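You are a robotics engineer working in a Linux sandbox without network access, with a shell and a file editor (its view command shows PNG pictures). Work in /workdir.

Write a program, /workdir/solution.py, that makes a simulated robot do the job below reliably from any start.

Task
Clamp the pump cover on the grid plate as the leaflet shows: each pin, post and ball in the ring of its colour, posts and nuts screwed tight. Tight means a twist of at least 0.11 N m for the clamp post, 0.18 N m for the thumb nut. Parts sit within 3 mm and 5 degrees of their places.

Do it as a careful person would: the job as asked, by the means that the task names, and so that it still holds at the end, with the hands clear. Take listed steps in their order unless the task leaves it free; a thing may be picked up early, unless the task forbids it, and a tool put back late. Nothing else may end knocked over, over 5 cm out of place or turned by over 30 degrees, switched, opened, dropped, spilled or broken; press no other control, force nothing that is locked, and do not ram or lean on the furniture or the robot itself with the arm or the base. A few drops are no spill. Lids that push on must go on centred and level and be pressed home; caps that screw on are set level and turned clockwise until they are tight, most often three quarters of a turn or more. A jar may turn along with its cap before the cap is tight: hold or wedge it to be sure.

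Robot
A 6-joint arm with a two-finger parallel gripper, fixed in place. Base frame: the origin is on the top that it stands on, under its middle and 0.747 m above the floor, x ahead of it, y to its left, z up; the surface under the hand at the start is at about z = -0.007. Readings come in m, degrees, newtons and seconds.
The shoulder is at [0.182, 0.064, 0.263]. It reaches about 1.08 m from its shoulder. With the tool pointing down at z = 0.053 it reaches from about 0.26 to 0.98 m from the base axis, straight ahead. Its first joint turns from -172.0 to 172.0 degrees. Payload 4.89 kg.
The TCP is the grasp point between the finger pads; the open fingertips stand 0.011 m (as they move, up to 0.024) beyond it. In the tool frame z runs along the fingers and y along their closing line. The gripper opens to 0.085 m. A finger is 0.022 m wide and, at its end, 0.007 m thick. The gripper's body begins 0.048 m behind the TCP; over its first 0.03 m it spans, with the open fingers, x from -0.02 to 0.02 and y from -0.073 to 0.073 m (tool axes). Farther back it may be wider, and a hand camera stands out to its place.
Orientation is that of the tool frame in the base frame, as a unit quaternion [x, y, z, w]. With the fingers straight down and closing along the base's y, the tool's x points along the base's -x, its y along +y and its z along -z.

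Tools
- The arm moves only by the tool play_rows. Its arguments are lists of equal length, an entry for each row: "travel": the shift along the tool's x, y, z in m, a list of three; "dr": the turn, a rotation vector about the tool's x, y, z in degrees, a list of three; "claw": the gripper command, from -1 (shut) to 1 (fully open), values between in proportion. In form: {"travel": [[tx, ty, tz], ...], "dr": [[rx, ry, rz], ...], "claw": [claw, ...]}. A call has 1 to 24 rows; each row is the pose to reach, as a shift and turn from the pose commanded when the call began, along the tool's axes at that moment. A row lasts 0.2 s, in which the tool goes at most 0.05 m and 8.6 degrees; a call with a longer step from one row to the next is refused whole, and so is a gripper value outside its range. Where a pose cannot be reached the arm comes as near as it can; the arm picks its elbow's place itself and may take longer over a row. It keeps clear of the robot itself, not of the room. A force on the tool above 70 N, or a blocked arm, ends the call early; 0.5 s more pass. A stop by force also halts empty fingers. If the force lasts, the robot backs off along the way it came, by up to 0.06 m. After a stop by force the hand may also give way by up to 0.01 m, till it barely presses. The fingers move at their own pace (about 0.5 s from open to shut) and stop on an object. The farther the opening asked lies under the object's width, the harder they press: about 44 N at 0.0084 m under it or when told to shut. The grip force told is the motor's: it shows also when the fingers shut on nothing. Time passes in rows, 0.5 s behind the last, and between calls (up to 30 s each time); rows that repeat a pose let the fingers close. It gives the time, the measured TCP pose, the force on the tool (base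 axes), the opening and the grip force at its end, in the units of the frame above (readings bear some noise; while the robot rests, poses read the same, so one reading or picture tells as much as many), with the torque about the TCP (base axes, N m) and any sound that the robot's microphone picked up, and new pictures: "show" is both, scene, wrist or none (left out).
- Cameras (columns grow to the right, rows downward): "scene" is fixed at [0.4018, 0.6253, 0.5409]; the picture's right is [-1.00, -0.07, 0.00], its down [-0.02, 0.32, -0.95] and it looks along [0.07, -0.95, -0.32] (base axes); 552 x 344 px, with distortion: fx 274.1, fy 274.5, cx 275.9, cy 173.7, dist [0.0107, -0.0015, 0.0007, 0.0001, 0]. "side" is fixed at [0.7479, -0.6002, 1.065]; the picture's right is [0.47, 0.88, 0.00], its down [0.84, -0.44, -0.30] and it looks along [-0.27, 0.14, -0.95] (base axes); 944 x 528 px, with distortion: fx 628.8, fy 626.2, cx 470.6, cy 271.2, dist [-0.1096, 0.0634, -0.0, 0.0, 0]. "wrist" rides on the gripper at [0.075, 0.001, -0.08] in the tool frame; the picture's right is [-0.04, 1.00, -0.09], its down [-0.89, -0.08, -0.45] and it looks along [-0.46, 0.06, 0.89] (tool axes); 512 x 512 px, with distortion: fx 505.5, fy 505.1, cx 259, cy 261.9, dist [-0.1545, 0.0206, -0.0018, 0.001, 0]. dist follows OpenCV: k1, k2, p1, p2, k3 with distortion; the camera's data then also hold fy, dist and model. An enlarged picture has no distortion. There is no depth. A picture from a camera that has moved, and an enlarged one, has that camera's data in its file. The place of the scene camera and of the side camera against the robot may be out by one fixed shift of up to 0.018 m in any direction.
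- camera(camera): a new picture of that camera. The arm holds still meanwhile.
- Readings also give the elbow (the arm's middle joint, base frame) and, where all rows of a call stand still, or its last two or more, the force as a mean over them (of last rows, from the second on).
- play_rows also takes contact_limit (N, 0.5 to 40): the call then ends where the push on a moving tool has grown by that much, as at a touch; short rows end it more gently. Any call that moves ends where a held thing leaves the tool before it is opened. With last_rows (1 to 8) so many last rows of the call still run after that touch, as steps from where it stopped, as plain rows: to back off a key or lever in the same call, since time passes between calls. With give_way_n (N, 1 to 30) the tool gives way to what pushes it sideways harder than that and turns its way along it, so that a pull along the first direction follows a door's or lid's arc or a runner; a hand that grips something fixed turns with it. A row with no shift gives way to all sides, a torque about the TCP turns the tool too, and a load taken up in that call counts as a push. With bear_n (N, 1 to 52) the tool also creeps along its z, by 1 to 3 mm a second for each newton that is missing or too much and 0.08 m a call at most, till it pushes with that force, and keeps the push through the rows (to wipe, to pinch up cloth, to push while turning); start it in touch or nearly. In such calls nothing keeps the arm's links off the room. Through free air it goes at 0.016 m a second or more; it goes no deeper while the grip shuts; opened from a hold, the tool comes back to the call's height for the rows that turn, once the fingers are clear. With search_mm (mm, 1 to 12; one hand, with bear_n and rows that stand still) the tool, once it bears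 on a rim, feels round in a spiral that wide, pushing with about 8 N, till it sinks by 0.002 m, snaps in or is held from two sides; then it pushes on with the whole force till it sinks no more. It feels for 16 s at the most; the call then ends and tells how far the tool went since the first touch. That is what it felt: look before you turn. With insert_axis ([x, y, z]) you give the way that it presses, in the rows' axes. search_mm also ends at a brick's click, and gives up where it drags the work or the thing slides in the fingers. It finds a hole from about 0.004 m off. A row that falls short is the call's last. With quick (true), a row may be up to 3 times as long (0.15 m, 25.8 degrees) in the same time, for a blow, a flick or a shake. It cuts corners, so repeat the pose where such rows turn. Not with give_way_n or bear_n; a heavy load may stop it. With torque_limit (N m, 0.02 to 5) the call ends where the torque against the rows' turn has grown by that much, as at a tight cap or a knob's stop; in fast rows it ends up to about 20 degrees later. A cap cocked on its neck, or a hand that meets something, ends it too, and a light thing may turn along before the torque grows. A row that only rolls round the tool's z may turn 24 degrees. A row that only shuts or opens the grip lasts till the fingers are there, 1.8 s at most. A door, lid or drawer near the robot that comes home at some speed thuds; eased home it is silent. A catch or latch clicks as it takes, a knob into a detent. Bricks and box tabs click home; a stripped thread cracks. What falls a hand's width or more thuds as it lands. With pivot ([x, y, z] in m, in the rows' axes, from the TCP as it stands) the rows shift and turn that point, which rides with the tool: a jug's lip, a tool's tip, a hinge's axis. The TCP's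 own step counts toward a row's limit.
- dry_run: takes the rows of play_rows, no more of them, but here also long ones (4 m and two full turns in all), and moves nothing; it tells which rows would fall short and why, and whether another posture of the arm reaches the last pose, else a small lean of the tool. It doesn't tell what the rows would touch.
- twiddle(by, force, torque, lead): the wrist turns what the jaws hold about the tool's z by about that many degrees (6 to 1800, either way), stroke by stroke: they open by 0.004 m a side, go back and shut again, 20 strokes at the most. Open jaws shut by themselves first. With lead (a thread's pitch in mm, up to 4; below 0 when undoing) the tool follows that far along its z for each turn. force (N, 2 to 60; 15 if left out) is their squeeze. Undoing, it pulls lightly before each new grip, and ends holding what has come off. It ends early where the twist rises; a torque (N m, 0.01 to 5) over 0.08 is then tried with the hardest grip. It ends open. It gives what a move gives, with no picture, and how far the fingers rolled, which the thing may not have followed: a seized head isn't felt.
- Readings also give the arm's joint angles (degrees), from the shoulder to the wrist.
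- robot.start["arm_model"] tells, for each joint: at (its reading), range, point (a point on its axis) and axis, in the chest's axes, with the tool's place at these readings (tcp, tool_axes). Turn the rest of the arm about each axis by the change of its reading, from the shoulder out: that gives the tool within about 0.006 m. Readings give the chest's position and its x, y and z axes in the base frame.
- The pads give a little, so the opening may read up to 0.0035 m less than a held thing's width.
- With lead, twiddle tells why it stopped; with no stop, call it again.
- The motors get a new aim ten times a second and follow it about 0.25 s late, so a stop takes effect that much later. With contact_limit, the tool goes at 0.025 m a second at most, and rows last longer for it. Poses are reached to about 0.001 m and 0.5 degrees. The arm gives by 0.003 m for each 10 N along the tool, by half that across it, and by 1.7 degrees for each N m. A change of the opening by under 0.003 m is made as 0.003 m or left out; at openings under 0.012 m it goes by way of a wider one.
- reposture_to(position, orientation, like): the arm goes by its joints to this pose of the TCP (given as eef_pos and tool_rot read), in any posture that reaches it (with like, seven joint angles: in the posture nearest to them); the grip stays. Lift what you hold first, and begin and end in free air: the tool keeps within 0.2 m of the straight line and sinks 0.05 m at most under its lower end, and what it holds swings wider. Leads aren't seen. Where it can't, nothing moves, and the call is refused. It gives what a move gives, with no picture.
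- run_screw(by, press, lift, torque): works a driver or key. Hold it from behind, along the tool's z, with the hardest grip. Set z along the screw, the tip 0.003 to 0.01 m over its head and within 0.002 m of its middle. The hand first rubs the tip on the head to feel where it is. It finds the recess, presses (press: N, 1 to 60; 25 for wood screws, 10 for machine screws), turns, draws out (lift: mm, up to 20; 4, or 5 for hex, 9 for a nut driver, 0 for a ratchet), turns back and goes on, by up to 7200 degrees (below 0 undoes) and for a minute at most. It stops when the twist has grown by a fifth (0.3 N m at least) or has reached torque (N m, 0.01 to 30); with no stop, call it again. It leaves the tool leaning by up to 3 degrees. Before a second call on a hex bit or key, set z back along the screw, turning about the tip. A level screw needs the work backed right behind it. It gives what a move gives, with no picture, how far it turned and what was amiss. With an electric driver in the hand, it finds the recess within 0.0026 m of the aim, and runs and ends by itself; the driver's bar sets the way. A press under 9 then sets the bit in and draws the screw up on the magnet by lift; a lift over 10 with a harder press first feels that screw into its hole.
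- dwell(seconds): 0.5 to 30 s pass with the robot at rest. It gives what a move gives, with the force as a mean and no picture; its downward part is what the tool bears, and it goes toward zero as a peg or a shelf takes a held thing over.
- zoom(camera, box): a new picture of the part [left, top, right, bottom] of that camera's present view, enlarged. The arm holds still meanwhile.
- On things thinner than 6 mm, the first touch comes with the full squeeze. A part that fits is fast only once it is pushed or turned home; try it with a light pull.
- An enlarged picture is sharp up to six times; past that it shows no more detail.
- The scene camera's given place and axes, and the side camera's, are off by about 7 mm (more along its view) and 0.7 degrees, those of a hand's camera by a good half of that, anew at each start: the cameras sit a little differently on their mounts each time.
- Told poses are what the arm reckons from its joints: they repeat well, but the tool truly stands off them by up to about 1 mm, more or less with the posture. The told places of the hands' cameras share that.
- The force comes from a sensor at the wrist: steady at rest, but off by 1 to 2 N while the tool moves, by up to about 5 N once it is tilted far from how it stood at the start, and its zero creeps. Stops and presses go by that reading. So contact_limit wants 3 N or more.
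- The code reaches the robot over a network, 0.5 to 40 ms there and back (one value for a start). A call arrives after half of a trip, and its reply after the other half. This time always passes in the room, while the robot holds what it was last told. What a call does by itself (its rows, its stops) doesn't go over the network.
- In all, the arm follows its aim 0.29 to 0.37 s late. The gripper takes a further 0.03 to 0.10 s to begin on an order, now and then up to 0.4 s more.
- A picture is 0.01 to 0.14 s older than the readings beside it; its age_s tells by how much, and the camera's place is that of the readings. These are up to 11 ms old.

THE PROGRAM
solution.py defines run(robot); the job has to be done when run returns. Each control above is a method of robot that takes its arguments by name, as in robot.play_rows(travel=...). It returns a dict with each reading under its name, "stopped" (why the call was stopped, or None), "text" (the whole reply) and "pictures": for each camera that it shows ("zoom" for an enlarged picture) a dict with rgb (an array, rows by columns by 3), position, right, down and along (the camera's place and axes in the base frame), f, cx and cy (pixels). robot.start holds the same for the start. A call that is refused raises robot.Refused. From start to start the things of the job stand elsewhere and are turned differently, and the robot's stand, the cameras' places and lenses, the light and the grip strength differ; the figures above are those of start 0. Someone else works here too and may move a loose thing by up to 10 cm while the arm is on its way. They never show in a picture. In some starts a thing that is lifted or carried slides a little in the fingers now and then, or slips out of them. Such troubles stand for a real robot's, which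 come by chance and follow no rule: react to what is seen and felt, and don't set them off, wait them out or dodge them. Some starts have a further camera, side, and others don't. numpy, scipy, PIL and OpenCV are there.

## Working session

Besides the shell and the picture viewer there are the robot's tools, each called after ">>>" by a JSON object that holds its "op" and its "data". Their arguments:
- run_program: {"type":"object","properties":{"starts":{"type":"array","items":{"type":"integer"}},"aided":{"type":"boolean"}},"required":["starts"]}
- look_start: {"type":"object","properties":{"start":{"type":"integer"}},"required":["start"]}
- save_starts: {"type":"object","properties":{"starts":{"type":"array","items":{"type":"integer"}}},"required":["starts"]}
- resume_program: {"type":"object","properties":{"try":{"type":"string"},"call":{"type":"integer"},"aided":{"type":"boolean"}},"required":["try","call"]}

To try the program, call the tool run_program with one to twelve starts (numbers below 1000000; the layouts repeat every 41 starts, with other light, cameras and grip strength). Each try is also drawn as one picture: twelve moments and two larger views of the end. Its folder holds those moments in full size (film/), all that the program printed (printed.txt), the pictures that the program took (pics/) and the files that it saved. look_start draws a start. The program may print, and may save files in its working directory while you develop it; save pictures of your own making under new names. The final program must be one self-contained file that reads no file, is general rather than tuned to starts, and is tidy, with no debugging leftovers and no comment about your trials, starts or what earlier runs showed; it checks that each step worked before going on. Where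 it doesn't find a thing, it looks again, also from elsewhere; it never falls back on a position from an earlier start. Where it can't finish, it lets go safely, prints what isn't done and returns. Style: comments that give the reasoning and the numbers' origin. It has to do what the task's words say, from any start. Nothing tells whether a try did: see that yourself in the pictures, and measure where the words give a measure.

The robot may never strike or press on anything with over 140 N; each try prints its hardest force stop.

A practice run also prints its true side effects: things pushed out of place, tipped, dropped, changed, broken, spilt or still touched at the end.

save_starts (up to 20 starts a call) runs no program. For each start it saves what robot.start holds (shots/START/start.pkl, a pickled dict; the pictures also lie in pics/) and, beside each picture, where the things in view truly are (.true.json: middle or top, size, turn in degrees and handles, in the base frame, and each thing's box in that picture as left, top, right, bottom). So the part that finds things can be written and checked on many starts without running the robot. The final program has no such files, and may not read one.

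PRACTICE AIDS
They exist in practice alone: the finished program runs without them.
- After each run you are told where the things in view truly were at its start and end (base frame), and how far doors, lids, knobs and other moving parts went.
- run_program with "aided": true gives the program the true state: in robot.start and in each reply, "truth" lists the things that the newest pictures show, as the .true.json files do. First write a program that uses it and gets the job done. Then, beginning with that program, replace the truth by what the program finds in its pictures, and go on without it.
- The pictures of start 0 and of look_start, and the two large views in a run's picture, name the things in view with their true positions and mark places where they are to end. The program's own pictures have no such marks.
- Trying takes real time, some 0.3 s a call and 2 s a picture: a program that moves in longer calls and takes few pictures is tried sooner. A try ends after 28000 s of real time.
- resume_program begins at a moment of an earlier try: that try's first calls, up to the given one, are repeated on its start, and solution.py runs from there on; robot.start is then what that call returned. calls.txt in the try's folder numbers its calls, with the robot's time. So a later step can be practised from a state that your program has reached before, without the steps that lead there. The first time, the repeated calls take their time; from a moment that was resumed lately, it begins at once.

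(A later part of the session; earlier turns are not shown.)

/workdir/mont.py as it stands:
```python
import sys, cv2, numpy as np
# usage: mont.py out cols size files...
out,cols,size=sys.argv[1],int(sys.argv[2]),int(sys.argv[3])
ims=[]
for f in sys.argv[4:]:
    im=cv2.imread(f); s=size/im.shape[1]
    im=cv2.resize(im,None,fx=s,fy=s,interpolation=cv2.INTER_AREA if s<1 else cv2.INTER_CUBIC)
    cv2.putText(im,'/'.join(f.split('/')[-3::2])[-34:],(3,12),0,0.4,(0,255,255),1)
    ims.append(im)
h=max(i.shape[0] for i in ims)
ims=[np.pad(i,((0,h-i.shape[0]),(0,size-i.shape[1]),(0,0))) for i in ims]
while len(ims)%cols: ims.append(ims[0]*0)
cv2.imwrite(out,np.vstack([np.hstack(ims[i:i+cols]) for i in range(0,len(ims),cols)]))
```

```bash
cd /workdir && cat src/f_fit.py exp0.py exp4.py
```

```text
# ----------------------------------------------------------- outline fitting

def edge_image(view):
    """Gradients of brightness and of two colour differences, and their noise level."""
    if not hasattr(view, "_edges"):
        red, green, blue = np.moveaxis(np.sqrt(view.rgb.astype(np.float32) + 8), 2, 0)
        # Colour counts for more than brightness, which shadows and flutes change too.
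        mix = np.dstack([(red + green + blue) / 3, red - green, (red + green) / 2 - blue])
        mix = cv2.GaussianBlur(mix, (0, 0), 1.3)
        gradient = np.gradient(mix, axis=1), np.gradient(mix, axis=0)
        view._edges = *gradient, max(float(np.median(np.linalg.norm(gradient[0], axis=2))), 0.008)
    return view._edges


def outline(thing, view, others=()):
    """The edge points of a thing that the view shows, with their pixels and image normals."""
    points, tangents = thing.edges(view.eye)
    shown = ~behind_fingers(view, points)
    for body in (thing, *others):
        shown &= ~body.hides(points, view.eye)
    pixels = view.project(points)
    along = view.project(points + tangents * 0.1 * MM) - pixels
    # An edge that points at the eye has no direction in the picture.
    shown &= np.linalg.norm(along, axis=1) > 0.03 * MM / view.pixel_size(points)
    shown &= view.holds(pixels)
    return points[shown], pixels[shown], unit(along[shown, ::-1] * [1, -1])


def nearest_edges(view, pixels, normals, reach):
    """Signed pixel distance along each normal to a clear edge within reach, or nan."""
    across, down, noise = edge_image(view)
    steps = np.arange(-np.ceil(reach) - 1, np.ceil(reach) + 2)
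    beside = np.array([-2.0, 0.0, 2.0])[:, None] * (normals[:, ::-1] * [1, -1])[:, None]
    probes = (pixels[:, None] + beside)[:, :, None] + steps[:, None] * normals[:, None, None]
    dx, dy = sample(across, probes).mean(1), sample(down, probes).mean(1)
    nx, ny = normals.T[:, :, None, None]
    strength = np.linalg.norm(dx * nx + dy * ny, axis=2)
    crosswise = np.linalg.norm(dx * ny - dy * nx, axis=2)
    before, here, after = strength[:, :-2], strength[:, 1:-1], strength[:, 2:]
    peak = (here >= before) & (here > after) & (here > 3 * noise) & (here > 1.7 * crosswise[:, 1:-1])
    merit = peak * np.sqrt(here) * np.exp(-(steps[1:-1] / reach) ** 2)
    pick = np.arange(len(pixels)), merit.argmax(1)
    curve = np.minimum(before[pick] - 2 * here[pick] + after[pick], -1e-9)
    exact = steps[1:-1][pick[1]] + 0.5 * (before[pick] - after[pick]) / curve
    return np.where(merit[pick] > 0, exact, np.nan)


def support(thing, views, others=(), within=0.4 * MM):
    """The share of the thing's outline that has an edge close by in the pictures."""
    hits = [np.zeros(10, bool)]  # so that a barely visible thing earns little
    for view in views:
        points, pixels, normals = outline(thing, view, others)
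        if len(points):
            reach = max(1.5, within / view.pixel_size(points[0]))
            hits.append(abs(nearest_edges(view, pixels, normals, reach)) <= reach)
    return float(np.concatenate(hits).mean())


ANY_WAY = (5 * MM,) * 3 + (0.3,) * 3
UPRIGHT = (5 * MM,) * 3 + (1e-5, 1e-5, 0.3)


def refine(thing, views, doubt=2.5 * MM, spread=ANY_WAY, axes=np.eye(3), others=()):
    """Pull a thing's outline onto the edges in the pictures, from up to `doubt` away.

    `spread` tells how far it may be off along and (in radians) about `axes`.
    """
    freedom = np.kron(np.eye(2), axes) * np.array(spread)
    state = np.zeros(6)
    first, pivot = thing, thing.middle
    for reach in [*np.geomspace(doubt, 0.5 * MM, 6), 0.5 * MM]:
        slopes, gaps = [np.zeros((0, 6))], [np.zeros(0)]
        for view in views:
            points, pixels, normals = outline(thing, view, others)
            if not len(points):
                continue
            size = view.pixel_size(pivot)
            gap = nearest_edges(view, pixels, normals, max(2.0, reach / size)) * size
            pull = np.column_stack([((view.project(points + step) - pixels) * normals).sum(1)
                                    for step in np.eye(3) * 1e-5]) * size / 1e-5
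            found = np.isfinite(gap)
            slopes.append(np.hstack([pull, np.cross(points - pivot, pull)])[found] @ freedom)
            gaps.append(gap[found])
        slope, gap = np.vstack(slopes), np.concatenate(gaps)
        step = np.zeros(6)
        for _ in range(4):  # reweighted least squares; neighbouring points share their errors
            weight = 1 / (1 + ((gap - slope @ step) / (0.35 * reach)) ** 2) ** 2 / reach ** 2
            step = np.linalg.solve(slope.T * weight @ slope + np.eye(6), slope.T @ (weight * gap) - state)
        state += step
        change = freedom @ state
        thing = first.at(pose(pivot + change[:3], rotation_matrix(change[3:])) @ pose(-pivot) @ first.frame)
    thing.support = support(thing, views, others)
    return thing
def down(p, yaw, lean=0):
    return pose(p) @ turn('z', yaw) @ turn('y', 180 + lean)
def glide(arm, goal):
    k=arm.kinematics; a=k.solve(arm.aim)[0]; b=k.solve(goal)[0]
    n=int(max(length(goal[:3,3]-arm.aim[:3,3])/0.04, 1))
    while True:
        ps=[pose(arm.aim[:3,3]*(1-t)+goal[:3,3]*t,k.tool_axes(a*(1-t)+b*t)) for t in np.arange(n+2)/(n+1)]
        if max(length(rotation_vector(p[:3,:3].T@q[:3,:3])) for p,q in zip(ps,ps[1:]))<8: break
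        n+=2
    ok=arm.follow(ps[1:]+[goal]*2)
    if not ok: dbg('FAIL',arm.reading['text'])
def look_pose(arm,target,dist,yaw,lean,pixel=(256,200)):
    R=down((0,0,0),yaw,lean)
    v=arm.view_from(R)
    return moved(R,target-(v.eye+v.rays(pixel)*dist))
def calib(arm):
    k=arm.kinematics
    arm.move(moved(arm.aim,UP*(0.38-arm.aim[2,3])))
    views=[]
    for az in (-25,-55,5):
        glide(arm,down(heading(az)*0.5+UP*0.38,az,8))
        v=arm.picture(); views.append(v)
        plate,n=guess_plate(v); dbg(az,n)
        if n>=30: break
    dbg(plate.frame,plate.scale)
    S=[];az=bearing(plate.middle)
    for dist,yaw,lean in [(0.3,0,20),(0.28,0,-15),(0.25,90,0),(0.25,150,0),(0.25,-90,0),(0.18,0,0)]:
        g=look_pose(arm,plate.middle,dist,az+yaw,lean)
        s=k.solve(g)
        if s is None or k.slack(s[0])<0: dbg('skip',yaw,lean); continue
        glide(arm,g)
        v=arm.close_up(plate.around_holes(0.015).reshape(-1,3)); views.append(v)
        S.append((v,*hole_pixels(v,plate,12*MM)))
        t=time.time()
        plate,mount,miss=adjust(plate,S,True) if len(S)>1 else (plate,np.eye(4),0)
        dbg(len(S[-1][1]),plate.middle*1000,plate.scale,mount[:3,3]*1000,rotation_vector(mount[:3,:3]),miss*1000,time.time()-t)
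    dbg(DBG['wobble']*1000)
    arm.mount_error=mount
    for v in views: v.frame=v.frame@mount
    keep('calib',[views,plate,mount])
    return plate
def go(arm,goal,h=0.13):
    if arm.aim[2,3]<h-0.005: arm.move(moved(arm.aim,UP*(h-arm.aim[2,3])))
    glide(arm,moved(goal,UP*max(0,h-goal[2,3])))
    if goal[2,3]<h: arm.move(goal,rest=2)
def short(arm):
    return ' | '.join(l for l in arm.reading['text'].split('\n') if not l.startswith(('chest','elbow','joint','tool_rot','time','eef','ft_force','grasp'))).replace('the force on the tool changed by as much as was asked; the commanded pose now lies on the row\'s line, as far along as the tool got','CONTACT').replace('; the commanded pose is now the measured one','')
def grip_pose(th,h,spin,lean,depth,width):
    return th.frame@turn('z',spin)@shift(z=h*MM*th.scale)@turn('y',180+lean)@shift(z=depth-finger_reach(width))
def best_of(arm,cands):
    def sc(g):
        s=arm.kinematics.solve(g)
        return -999 if s is None else min(arm.kinematics.slack(s[0]),25)-abs(s[0][5])*0.05
    return max(cands,key=sc)
def inspect(arm,th,name,others=()):
    vs=[];arm.gap=FULL_OPENING
    for yaw in (-50,40):
        go(arm,look_pose(arm,th.middle,0.22,bearing(th.middle)+yaw,0)); vs.append(arm.close_up(th.surroundings(0.01)))
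    f=refine(th,vs,doubt=4*MM,others=others); snap(name,vs[-1],[f],others); dbg(name,tell(f),'d',(f.frame[:3,3]-th.frame[:3,3])*1000)
    return f
def pick(arm,th,g,gap):
    arm.gap=gap
    go(arm,moved(g,UP*0.03)); arm.move(g,step=0.005,contact_limit=5,rest=1); dbg('down',(arm.tool[:3,3]-g[:3,3])*1000,arm.reading['stopped'])
    arm.set_gap(0); dbg('grip',short(arm))
    held=inverse(arm.tool)@th.frame
    arm.move(moved(arm.aim,UP*0.05))
    return held
def in_hand(arm,th,held,name):
    t=th.at(arm.tool@held); v=arm.close_up(t.surroundings(0.006)); t=th.at(v.tool@held)
    f=refine(t,[v],doubt=1.5*MM,spread=(2*MM,0.5*MM,2*MM,0.005,0.08,0.005),axes=v.tool[:3,:3]); snap(name,v,[f])
    h=inverse(v.tool)@f.frame
    dbg('in hand',name,(h[:3,3]-held[:3,3])*1000,rotation_vector(h[:3,:3]@held[:3,:3].T),f.support)
    return h
def insert(arm,th,held,seat,force,above):
    go(arm,moved(seat,UP*(above+0.008))@inverse(held))
    held=in_hand(arm,th,held,th.kind)
    g=moved(seat,UP*(above+0.002))@inverse(held)
    arm.move(g,rest=2)
    for i in range(3):
        e=(g[:3,3]-arm.tool[:3,3])*[1,1,0]
        if length(e)<0.25*MM: break
        arm.move(moved(arm.aim,e*0.8),rest=1)
    rep=lambda n: dbg('  ',n,((arm.tool@held)[:3,3]-seat[:3,3])*1000,short(arm))
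    rep('hover')
    arm.move(moved(arm.aim,-UP*(above+0.004)),step=0.001,contact_limit=4); rep('touch')
    arm.follow([arm.aim]*8,bear_n=force,search_mm=2,insert_axis=(-arm.aim[2,:3]).tolist()); rep('bear')
    return held
def release(arm,gap):
    arm.set_gap(gap); dbg('  open',short(arm)); arm.resync()
    arm.move(moved(arm.aim,UP*0.05))
def run(robot):
    arm=Arm(robot)
    plate=calib(arm); s=plate.scale
    T=[from_truth(t,s) for t in robot.start['truth'] if 'leaflet' not in t['name']]
    hole=lambda i,j: apply(plate.frame,np.array([i,j,0])*PITCH*s)
    for th,h in zip([t for t in T if t.kind=='post'],(hole(-3,0),hole(3,0))):
        th=inspect(arm,th,'lying'); th=th.at(frame_along(th.frame[:3,3],th.axis))
        g=best_of(arm,[grip_pose(th,13,0,-45,0,0.02),grip_pose(th,13,180,45,0,0.02)])
        held=pick(arm,th,g,0.032)
        seat=best_of(arm,[pose(h)@turn('z',a)@inverse(held) for a in range(0,360,15)])@held
        insert(arm,th,held,seat,6,8*MM*s)
        release(arm,0.032)
        f=inspect(arm,th.at(moved(seat,UP*0.003)),'set')
        arm.gap=0.032
        g=best_of(arm,[grip_pose(th.at(seat),16,a,0,0,0.02) for a in range(0,360,15)])
        go(arm,g)
        for i in range(3):
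            arm.reading=robot.twiddle(by=1080,force=20,torque=0.2,lead=1.5*s); arm.resync(); dbg('tw',arm.reading['time_s'],short(arm),arm.reading['joint angles'],[k for k in arm.reading if len(k)>16],arm.reading['stopped'])
            if arm.reading['stopped']: break
        arm.move(moved(arm.aim,UP*0.05))
        f=inspect(arm,th.at(seat),'tight')

    K=lambda k:[t for t in T if t.kind==k]
    done=[]
    for th,h in zip(K('ball')+K('rest pin')+K('locating pin'),(hole(2,-2),hole(0,1),hole(-1,0),hole(1,0))):
        th=inspect(arm,th,'stand'); th=th.at(pose(th.frame[:3,3]))
        g=best_of(arm,[grip_pose(th,8,a,0,0,0.02) for a in range(0,360,15)])
        held=pick(arm,th,g,0.032)
        seat=best_of(arm,[pose(h,plate.frame[:3,:3])@turn('z',a)@turn('z',-bearing(inverse(held)[:3,0]))@inverse(held) for a in (0,180)])@held
        insert(arm,th,held,seat,25,11*MM*s)
        release(arm,0.026)
        done.append(inspect(arm,th.at(seat),'set'))
    th=inspect(arm,K('cover')[0],'cover')
    g=best_of(arm,[grip_pose(th,15,a,0,0,0.03) for a in (0,90,180,270)])
    held=pick(arm,th,g,0.044)
    seat=plate.frame@shift(z=22*MM*s)
    insert(arm,th,held,seat,15,10*MM*s)
    release(arm,0.04)
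    inspect(arm,th.at(seat),'set')
    for th,a in zip(K('clamp arm'),(0,180)):
        th=inspect(arm,th,'arm')
        g=best_of(arm,[grip_pose(th.at(th.frame@shift(x=0.016)),1.5,b,0,0,0.02) for b in (0,180)])
        held=pick(arm,th,g,0.032)
        seat=plate.frame@turn('z',a)@shift(x=-90*MM*s,z=34*MM*s)
        insert(arm,th,held,seat,6,18*MM*s)
        release(arm,0.03)
        inspect(arm,th.at(seat),'set')
    for th,a in zip(K('nut'),(0,180)):
        th=inspect(arm,th,'nut'); th=th.at(pose(th.point(z=19)-UP*19*MM*s))
        g=best_of(arm,[grip_pose(th,8,b,0,0,0.024) for b in range(0,360,15)])
        held=pick(arm,th,g,0.036)
        h=(plate.frame@turn('z',a)@shift(x=-90*MM*s,z=44*MM*s))[:3,3]
        seat=best_of(arm,[pose(h)@turn('z',b)@inverse(held) for b in range(0,360,15)])@held
        held=insert(arm,th,held,seat,6,8*MM*s)
        for i in range(4):
            arm.reading=robot.twiddle(by=1080,force=20,torque=0.3,lead=1.25*s); arm.resync(); dbg('tw',((arm.tool@held)[:3,3]-h)*1000,short(arm))
            if arm.reading['stopped']: break
        arm.gap=0.036
        arm.move(moved(arm.aim,UP*0.05))
        f=inspect(arm,th.at(seat),'tight')
        inspect(arm,Thing('clamp arm',plate.frame@turn('z',a)@shift(x=-90*MM*s,z=34*MM*s),s),'arm',[f])
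    dbg(bearing(plate.frame[:3,0]))
```

```bash
cd /workdir && python3 mont.py view/a.png 2 700 start0/pics/000_side.png start0/pics/000_scene.png start0/pics/000_wrist.png; ls runs runs/013_start1 | head -80; cat runs/013_start1/log.txt | head -120
```

```text
runs:
002_start0
003_start0
004_start0
005_start0
006_start0
008_start0
008_start1
009_start0
009_start1
010_start0
010_start1
011_start1
012_start1
013_start1

runs/013_start1:
calib.pkl
calls.txt
film
film.png
log.txt
o001.pkl
o001_lying.jpg
o002.pkl
o002_post.jpg
o003.pkl
o003_set.jpg
o004.pkl
o004_tight.jpg
o005.pkl
o005_lying.jpg
o006.pkl
o006_post.jpg
o007.pkl
o007_set.jpg
o008.pkl
o008_tight.jpg
o009.pkl
o009_stand.jpg
o010.pkl
o010_ball.jpg
o011.pkl
o011_set.jpg
o012.pkl
o012_stand.jpg
o013.pkl
o013_rest_pin.jpg
o014.pkl
o014_set.jpg
o015.pkl
o015_stand.jpg
o016.pkl
o016_locating_pin.jpg
o017.pkl
o017_set.jpg
o018.pkl
o018_stand.jpg
o019.pkl
o019_locating_pin.jpg
o020.pkl
o020_set.jpg
o021.pkl
o021_cover.jpg
o022.pkl
o022_cover.jpg
o023.pkl
o023_set.jpg
o024.pkl
o024_arm.jpg
o025.pkl
o025_clamp_arm.jpg
o026.pkl
o026_set.jpg
o027.pkl
o027_arm.jpg
o028.pkl
o028_clamp_arm.jpg
o029.pkl
o029_set.jpg
-25 35
[[ 0.9913 -0.1319  0.      0.604 ]
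 [ 0.1319  0.9913  0.     -0.1401]
 [ 0.      0.      1.      0.    ]
 [ 0.      0.      0.      1.    ]] 0.9362931406575148
33 [ 603.9842 -140.0815    0.    ] 0.9362931406575148 [0. 0. 0.] [0. 0. 0.] 0 0.0002701282501220703
35 [ 605.6991 -139.2227    4.0348] 0.9422804132139823 [0.0053 0.2246 0.2711] [-0.295   0.3643 -0.332 ] 0.007668680404627343 0.22417330741882324
35 [ 606.2743 -138.0153    4.3622] 0.930517373362665 [1.4259 0.1361 3.7588] [-0.2622  0.3509 -0.3328] 0.009964547020417679 0.4652280807495117
35 [ 606.3981 -137.8411    4.4607] 0.9284874080860971 [1.5474 0.3111 4.3343] [-0.2344  0.3631 -0.3399] 0.012102045049314052 0.8375892639160156
34 [ 606.3738 -137.8592    4.4184] 0.9301687653199895 [1.4945 0.3616 3.8399] [-0.2339  0.3817 -0.3419] 0.012658363712541448 0.7751328945159912
28 [ 606.3606 -137.8445    4.3539] 0.9308137912721414 [1.4818 0.3486 3.7127] [-0.2447  0.3822 -0.3462] 0.012423806450223562 1.072948932647705
[[-0.048   0.1665  0.047   0.004  -0.0348  0.3255]
 [-0.0938 -0.1215  0.0178 -0.4672  0.0577 -0.3904]
 [ 0.1742 -0.0045 -0.2123  0.3126 -0.2171 -0.392 ]
 [-0.1965 -0.04   -0.1084  0.4232  0.029   0.1053]
 [ 0.0696  0.0688  0.1872  0.0241  0.269   0.2548]
 [ 0.092  -0.0657  0.0638 -0.3183 -0.0839  0.053 ]]
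lying post/None o=[378.8  -2.7   1.3] tilt=88.9 az=-118 yaw=-117.0 sup=0.84 d [0.2073 0.1808 0.3064]
down [-0.4295  0.2237 -0.2313] None
grip mean force: [0.33, -0.33, -1.38] | ft_torque: [0.2, 0.07, 0.04] | opening: 0.0204
in hand post [-0.9778 -0.1993  0.8233] [ 0.0065 -0.9006 -0.0049] 0.675
   hover [ 0.6916 -0.045   8.8714] ft_torque: [0.25, -0.13, 0.19] | opening: 0.0204
   touch [ 0.4411 -0.3947  6.608 ] ft_torque: [0.25, -0.12, 0.14] | opening: 0.0204 | stopped in row 5: CONTACT
   bear [ 0.4052 -0.5008  6.689 ] mean force: [-0.67, -1.99, 6.98] | ft_torque: [0.3, -0.06, 0.13] | opening: 0.0204 | the tool went since the first touch: [0.0002, 0.0001, -0.0001] | stopped in row 8: it sank and bears again, or is held from two sides
  open mean force: [-0.6, -1.41, 1.88] | ft_torque: [0.31, -0.05, 0.13] | opening: 0.0316
set post/None o=[ 523.4 -149.5   10.7] tilt=0.3 az=60 yaw=-75.0 sup=0.85 d [0.0084 0.1559 3.3899]
tw 144.4 mean force: [-0.19, 0.35, 0.32] | ft_torque: [-0.05, -0.03, 0.02] | opening: 0.0296 | fingers rolled: 1050.0 | strokes: 7 [-33.8, 28.6, 0.0, 126.3, 154.6, 90.1, 146.9] [] None
tw 200.4 mean force: [0.16, 0.29, 0.25] | ft_torque: [-0.06, 0.02, 0.0] | opening: 0.0296 | fingers rolled: 600.0 | strokes: 6 | stopped: the twist at the wrist rose to the torque asked for [-33.7, 29.1, 0.0, 126.4, 155.5, 90.3, 0.7] [] the twist at the wrist rose to the torque asked for
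tight post/None o=[ 523.3 -149.5    4.2] tilt=0.6 az=16 yaw=-75.0 sup=0.85 d [-0.1686  0.1093 -0.1064]
lying post/None o=[ 414.4 -222.9    1.5] tilt=90.6 az=58 yaw=-121.4 sup=0.83 d [-0.7101  0.5152  0.4953]
down [ 0.0959 -0.265  -0.084 ] None
grip mean force: [-1.44, 1.04, 2.26] | ft_torque: [0.06, -0.3, 0.17] | opening: 0.0204
in hand post [-0.7103 -0.1448  0.8905] [-0.0133 -1.1364  0.0135] 0.7254901960784313
   hover [0.441  0.3832 9.688 ] ft_torque: [0.13, 0.01, 0.15] | opening: 0.0204
   touch [ 0.8479 -0.7362  6.7974] ft_torque: [0.11, -0.07, 0.14] | opening: 0.0204 | stopped in row 4: CONTACT
   bear [ 0.9377 -0.7124  6.8454] mean force: [0.84, -2.44, 4.27] | ft_torque: [0.11, -0.11, 0.24] | opening: 0.0204 | the tool went since the first touch: [0.0001, 0.0001, 0.0] | stopped in row 8: it sank and bears again, or is held from two sides
  open mean force: [-0.14, -1.58, -0.87] | ft_torque: [0.12, -0.07, 0.18] | opening: 0.0316
set post/None o=[ 689.6 -126.3   11. ] tilt=0.7 az=167 yaw=-30.0 sup=0.92 d [ 0.3017 -0.3039  3.6398]
tw 321.2 mean force: [0.4, -0.15, -0.28] | ft_torque: [0.02, 0.04, 0.0] | opening: 0.0296 | fingers rolled: 1040.0 | strokes: 7 [-23.4, 41.1, 0.0, 99.5, 140.6, 89.9, 147.3] [] None
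tw 376.7 mean force: [-0.08, 0.38, -0.61] | ft_torque: [-0.03, -0.01, 0.0] | opening: 0.0296 | fingers rolled: 618.0 | strokes: 6 | stopped: the twist at the wrist rose to the torque asked for [-23.4, 41.5, 0.0, 99.2, 140.2, 90.0, -0.5] [] the twist at the wrist rose to the torque asked for
tight post/None o=[ 689.4 -126.2    4.8] tilt=0.5 az=156 yaw=-30.0 sup=0.91 d [ 0.1051 -0.1942  0.4785]
stand ball/None o=[ 248.2 -160.8    1.5] tilt=0.1 az=-47 yaw=114.0 sup=0.89 d [0.1548 0.2359 0.1827]
down [ 0.039  -0.8221 94.7137] None
grip mean force: [0.45, 0.41, 0.36] | ft_torque: [-0.08, 0.04, 0.01] | opening: 0.0
in hand ball [ 0.2545 -0.0408 -0.0583] [-0.0031  0.6704  0.    ] 0.06338028169014084
   hover [-0.7887 -0.0404 11.7417] ft_torque: [-0.03, -0.01, 0.01] | opening: 0.0
   touch [-0.6887 -0.1404 -3.2583] ft_torque: [0.1, 0.01, 0.02] | opening: 0.0
   bear [ -0.6887   0.4596 -82.4583] mean force: [-0.18, -0.1, -0.03] | ft_torque: [0.02, -0.07, 0.02] | opening: 0.0
  open mean force: [-0.55, -0.17, -0.04] | ft_torque: [0.02, -0.08, 0.02] | opening: 0.026
set ball/None o=[ 672.  -184.9    5.6] tilt=5.7 az=178 yaw=82.9 sup=0.15 d [2.4752 0.3196 1.2947]
stand rest pin/None o=[ 450.2 -110.7    1.8] tilt=0.1 az=-114 yaw=-110.0 sup=0.95 d [0.1775 0.2964 0.9307]
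down [-0.5827 -0.5106 -0.0577] None
grip mean force: [0.08, -0.08, 0.99] | ft_torque: [0.01, -0.01, -0.01] | opening: 0.0164
in hand rest pin [-0.1129 -0.6268 -0.0127] [-0.1024  0.0056  0.0001] 0.7802197802197802
   hover [ 0.3658 -0.127  11.8699] ft_torque: [0.01, -0.03, 0.01] | opening: 0.0164
   touch [0.0658 0.073  0.0699] ft_torque: [0.03, -0.07, 0.0] | opening: 0.0164 | stopped in row 15: CONTACT
   bear [ 0.3825 -0.0064  0.269 ] mean force: [-0.09, -0.03, 7.79] | ft_torque: [0.02, 0.05, 0.05] | opening: 0.0164 | the tool went since the first touch: [0.0007, 0.0002, 0.0]
  open mean force: [-0.18, 0.2, 0.03] | ft_torque: [-0.01, -0.05, 0.0] | opening: 0.026
set rest pin/None o=[ 602.6 -109.9    5. ] tilt=0.1 az=-148 yaw=38.1 sup=0.95 d [0.1725 0.257  0.6621]
stand locating pin/None o=[ 445.3 -314.7    1.7] tilt=0.1 az=-81 yaw=-6.0 sup=0.97 d [0.2774 0.2613 0.4362]
down [ 4.1376 -3.6629 -4.3092] None
grip mean force: [-0.18, 0.36, -0.09] | ft_torque: [-0.03, -0.02, 0.01] | opening: 0.0164
in hand locating pin [-0.0685 -0.0646  0.3262] [-0.017  -0.1301  0.0001] 0.31851851851851853
   hover [ 0.6259 -0.3035  9.8305] ft_torque: [-0.07, -0.09, 0.02] | opening: 0.0164
   touch [ 0.6753 -0.3626  9.7447] ft_torque: [0.02, -0.04, 0.01] | opening: 0.0164 | stopped in row 4: CONTACT
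   bear [ 0.1819 -1.685  -0.3298] mean force: [-0.85, -2.72, 8.53] | ft_torque: [0.0, 0.08, 0.0] | opening: 0.0164 | the tool went since the first touch: [-0.0005, -0.0012, -0.0098] | stopped in row 8: it sank and bears again, or is held from two sides
  open mean force: [0.46, 0.2, -0.24] | ft_torque: [0.01, 0.09, -0.01] | opening: 0.026
set locating pin/None o=[ 578.8 -141.4    4.6] tilt=0.0 az=-40 yaw=67.0 sup=0.97 d [0.1213 0.3542 0.255 ]
stand locating pin/None o=[560.  -18.3   2.1] tilt=0.1 az=-102 yaw=140.0 sup=0.97 d [-0.0373  0.7425  0.8438]
down [ 0.1257 -0.4328 -0.0167] None
grip mean force: [-0.12, 0.1, 0.48] | ft_torque: [-0.03, 0.02, 0.01] | opening: 0.0168
in hand locating pin [-0.1382 -0.3475  0.1786] [-0.0226 -0.0508  0.0001] 0.8275862068965517
   hover [ 0.3329  0.3009 11.7382] ft_torque: [0.02, -0.03, 0.01] | opening: 0.0164
   touch [-0.0671 -0.0991  0.2382] ft_torque: [0.02, -0.01, 0.01] | opening: 0.0164 | stopped in row 15: CONTACT
   bear [0.368  0.0587 0.2385] mean force: [0.63, -0.6, 7.48] | ft_torque: [0.06, 0.0, 0.03] | opening: 0.0164 | the tool went since the first touch: [0.0006, 0.0001, 0.0]
  open mean force: [-0.18, -0.12, -1.17] | ft_torque: [0.01, -0.05, 0.0] | opening: 0.026
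set locating pin/None o=[ 634.4 -133.9    4.5] tilt=0.1 az=-27 yaw=22.9 sup=0.97 d [0.3986 0.0472 0.1551]
cover cover/None o=[ 705.  -245.1   -8.7] tilt=0.3 az=-65 yaw=137.6 sup=0.88 d [-0.2388  0.142   0.3189]
down [ 1.6077  0.8963 -3.4395] None
grip mean force: [0.11, -0.99, 1.36] | ft_torque: [-0.26, -0.12, 0.0] | opening: 0.0296
in hand cover [-0.8698  1.1174  0.2207] [ 0.2403 -0.3484 -0.4262] 0.8907563025210085
   hover [-0.8464  0.5308  7.6314] ft_torque: [0.02, 0.0, 0.0] | opening: 0.0296
   touch [-0.4464  0.0308 -0.0686] ft_torque: [0.02, -0.01, 0.0] | opening: 0.0296 | stopped in row 12: CONTACT
   bear [ 0.8288 -0.3303 -0.0682] mean force: [-0.12, -0.82, 6.79] | ft_torque: [-0.2, -0.08, -0.13] | opening: 0.0296 | the tool went since the first touch: [0.0009, 0.0001, 0.0001]
  open mean force: [-0.24, 0.23, -0.76] | ft_torque: [-0.05, -0.03, 0.0] | opening: 0.0404
set cover/None o=[ 607.  -138.1   24.7] tilt=0.2 az=37 yaw=9.2 sup=0.93 d [ 0.6115 -0.228  -0.1503]
arm clamp arm/None o=[ 777.2 -168.5   -7.9] tilt=1.2 az=-6 yaw=74.1 sup=0.97 d [-0.3168  0.7099  0.7809]
down [ 0.3077 -0.3027 -2.5586] None
grip mean force: [1.17, -0.46, 3.87] | ft_torque: [-0.02, -0.11, 0.0] | opening: 0.0188
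in hand clamp arm [-0.1196  0.6035  0.3133] [-0.0185  0.4993  0.0214] 0.49673202614379086
   hover [-0.2768  0.3558 14.9215] ft_torque: [-0.06, 0.06, 0.01] | opening: 0.0188
   touch [-0.1768  0.4558  0.7215] ft_torque: [-0.04, -0.03, 0.0] | opening: 0.0188 | stopped in row 18: CONTACT
   bear [0.7472 0.9295 0.4886] mean force: [0.94, 0.28, 4.84] | ft_torque: [0.01, -0.14, 0.05] | opening: 0.0184 | the tool went since the first touch: [0.0002, 0.0, 0.0]
  open mean force: [-0.29, -0.27, -0.45] | ft_torque: [0.03, -0.06, -0.01] | opening: 0.03
set clamp arm/None o=[ 523.5 -148.7   37.2] tilt=0.8 az=47 yaw=5.6 sup=0.93 d [0.0474 0.952  1.1808]
arm clamp arm/None o=[673.   12.   -8.2] tilt=1.2 az=-121 yaw=158.1 sup=0.97 d [-0.5327  0.5406  0.4927]
down [-3.2148  3.2182 -2.3774] stopped in row 7: the force on the tool changed by as much as was asked; the commanded pose now lies on the row's line, as far along as the tool got
grip mean force: [0.52, -0.66, 1.69] | ft_torque: [0.03, 0.11, 0.02] | opening: 0.0188
in hand clamp arm [0.0076 0.3992 0.2424] [0.016  0.0097 0.0381] 0.42857142857142855
   hover [ 0.0719 -0.9103 18.5468] ft_torque: [0.02, 0.04, 0.0] | opening: 0.0188
   touch [ 0.0751 -1.15   15.8467] ft_torque: [0.05, 0.02, -0.01] | opening: 0.0188 | stopped in row 6: CONTACT
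   bear [-0.3429 -2.4146  0.5496] mean force: [0.33, -0.96, 4.25] | ft_torque: [0.17, 0.02, -0.01] | opening: 0.0188 | the tool went since the first touch: [-0.0005, -0.0017, -0.0002]
  open mean force: [-0.2, -0.26, 0.47] | ft_torque: [0.06, -0.06, -0.01] | opening: 0.0304
set clamp arm/None o=[ 688.5 -126.6   36.7] tilt=1.0 az=129 yaw=-169.4 sup=0.93 d [-0.7631 -0.5683  0.7478]
nut nut/None o=[871.8 -14.1  -8.8] tilt=1.8 az=160 yaw=-53.0 sup=0.95 d [ 0.7738 -0.1139  0.0709]
down [-2.9459  1.1195 -4.6133] None
grip mean force: [0.28, 0.37, 0.61] | ft_torque: [-0.03, 0.02, 0.01] | opening: 0.0236
in hand nut [-0.5874  0.4095  0.1808] [ 0.0125 -0.8051 -0.0008] 0.7857142857142857
   hover [ 0.3552 -0.401   6.7816] ft_torque: [0.07, -0.13, 0.04] | opening: 0.0236
   touch [ 0.3552 -0.401   6.7816] ft_torque: [0.05, -0.05, 0.03] | opening: 0.0236 | stopped in row 3: CONTACT
   bear [ 0.179  -0.3888  7.136 ] mean force: [1.11, 0.85, 5.56] | ft_torque: [0.07, -0.02, 0.01] | opening: 0.0236 | the tool went since the first touch: [-0.0006, -0.0003, 0.0001] | stopped in row 8: it sank and bears again, or is held from two sides
tw [-4.0015  0.6514  4.1575] mean force: [0.9, -0.37, -0.1] | ft_torque: [0.06, 0.1, 0.01] | opening: 0.0352 | fingers rolled: 1060.0 | strokes: 7
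tw [-3.9826  1.3348  0.7616] mean force: [-0.26, 0.17, 0.07] | ft_torque: [-0.06, -0.05, -0.01] | opening: 0.0348 | fingers rolled: 900.0 | strokes: 6
tw [ 2.4319 -2.7889 -0.1624] mean force: [-0.14, 0.13, -0.19] | ft_torque: [0.0, -0.05, 0.0] | opening: 0.0352 | fingers rolled: 200.0 | strokes: 4 | stopped: the twist at the wrist rose to the torque asked for
tight nut/None o=[ 523.7 -149.3   45.7] tilt=0.9 az=-142 yaw=-15.0 sup=0.93 d [0.3094 0.3894 0.4124]
arm clamp arm/None o=[ 523.7 -149.    36.3] tilt=0.5 az=158 yaw=7.5 sup=0.94 d [0.2602 0.6718 0.3359]
nut nut/None o=[769.1 -31.4  -8.3] tilt=0.8 az=157 yaw=64.0 sup=0.95 d [ 0.0564 -0.3829  0.5402]
down [ 0.0678 -0.3104 -0.4899] None
grip mean force: [0.54, -0.64, 0.57] | ft_torque: [0.09, 0.12, 0.01] | opening: 0.0236
in hand nut [-0.1366 -0.1576  0.6257] [-0.0124 -0.7539 -0.0002] 0.8601398601398601
```

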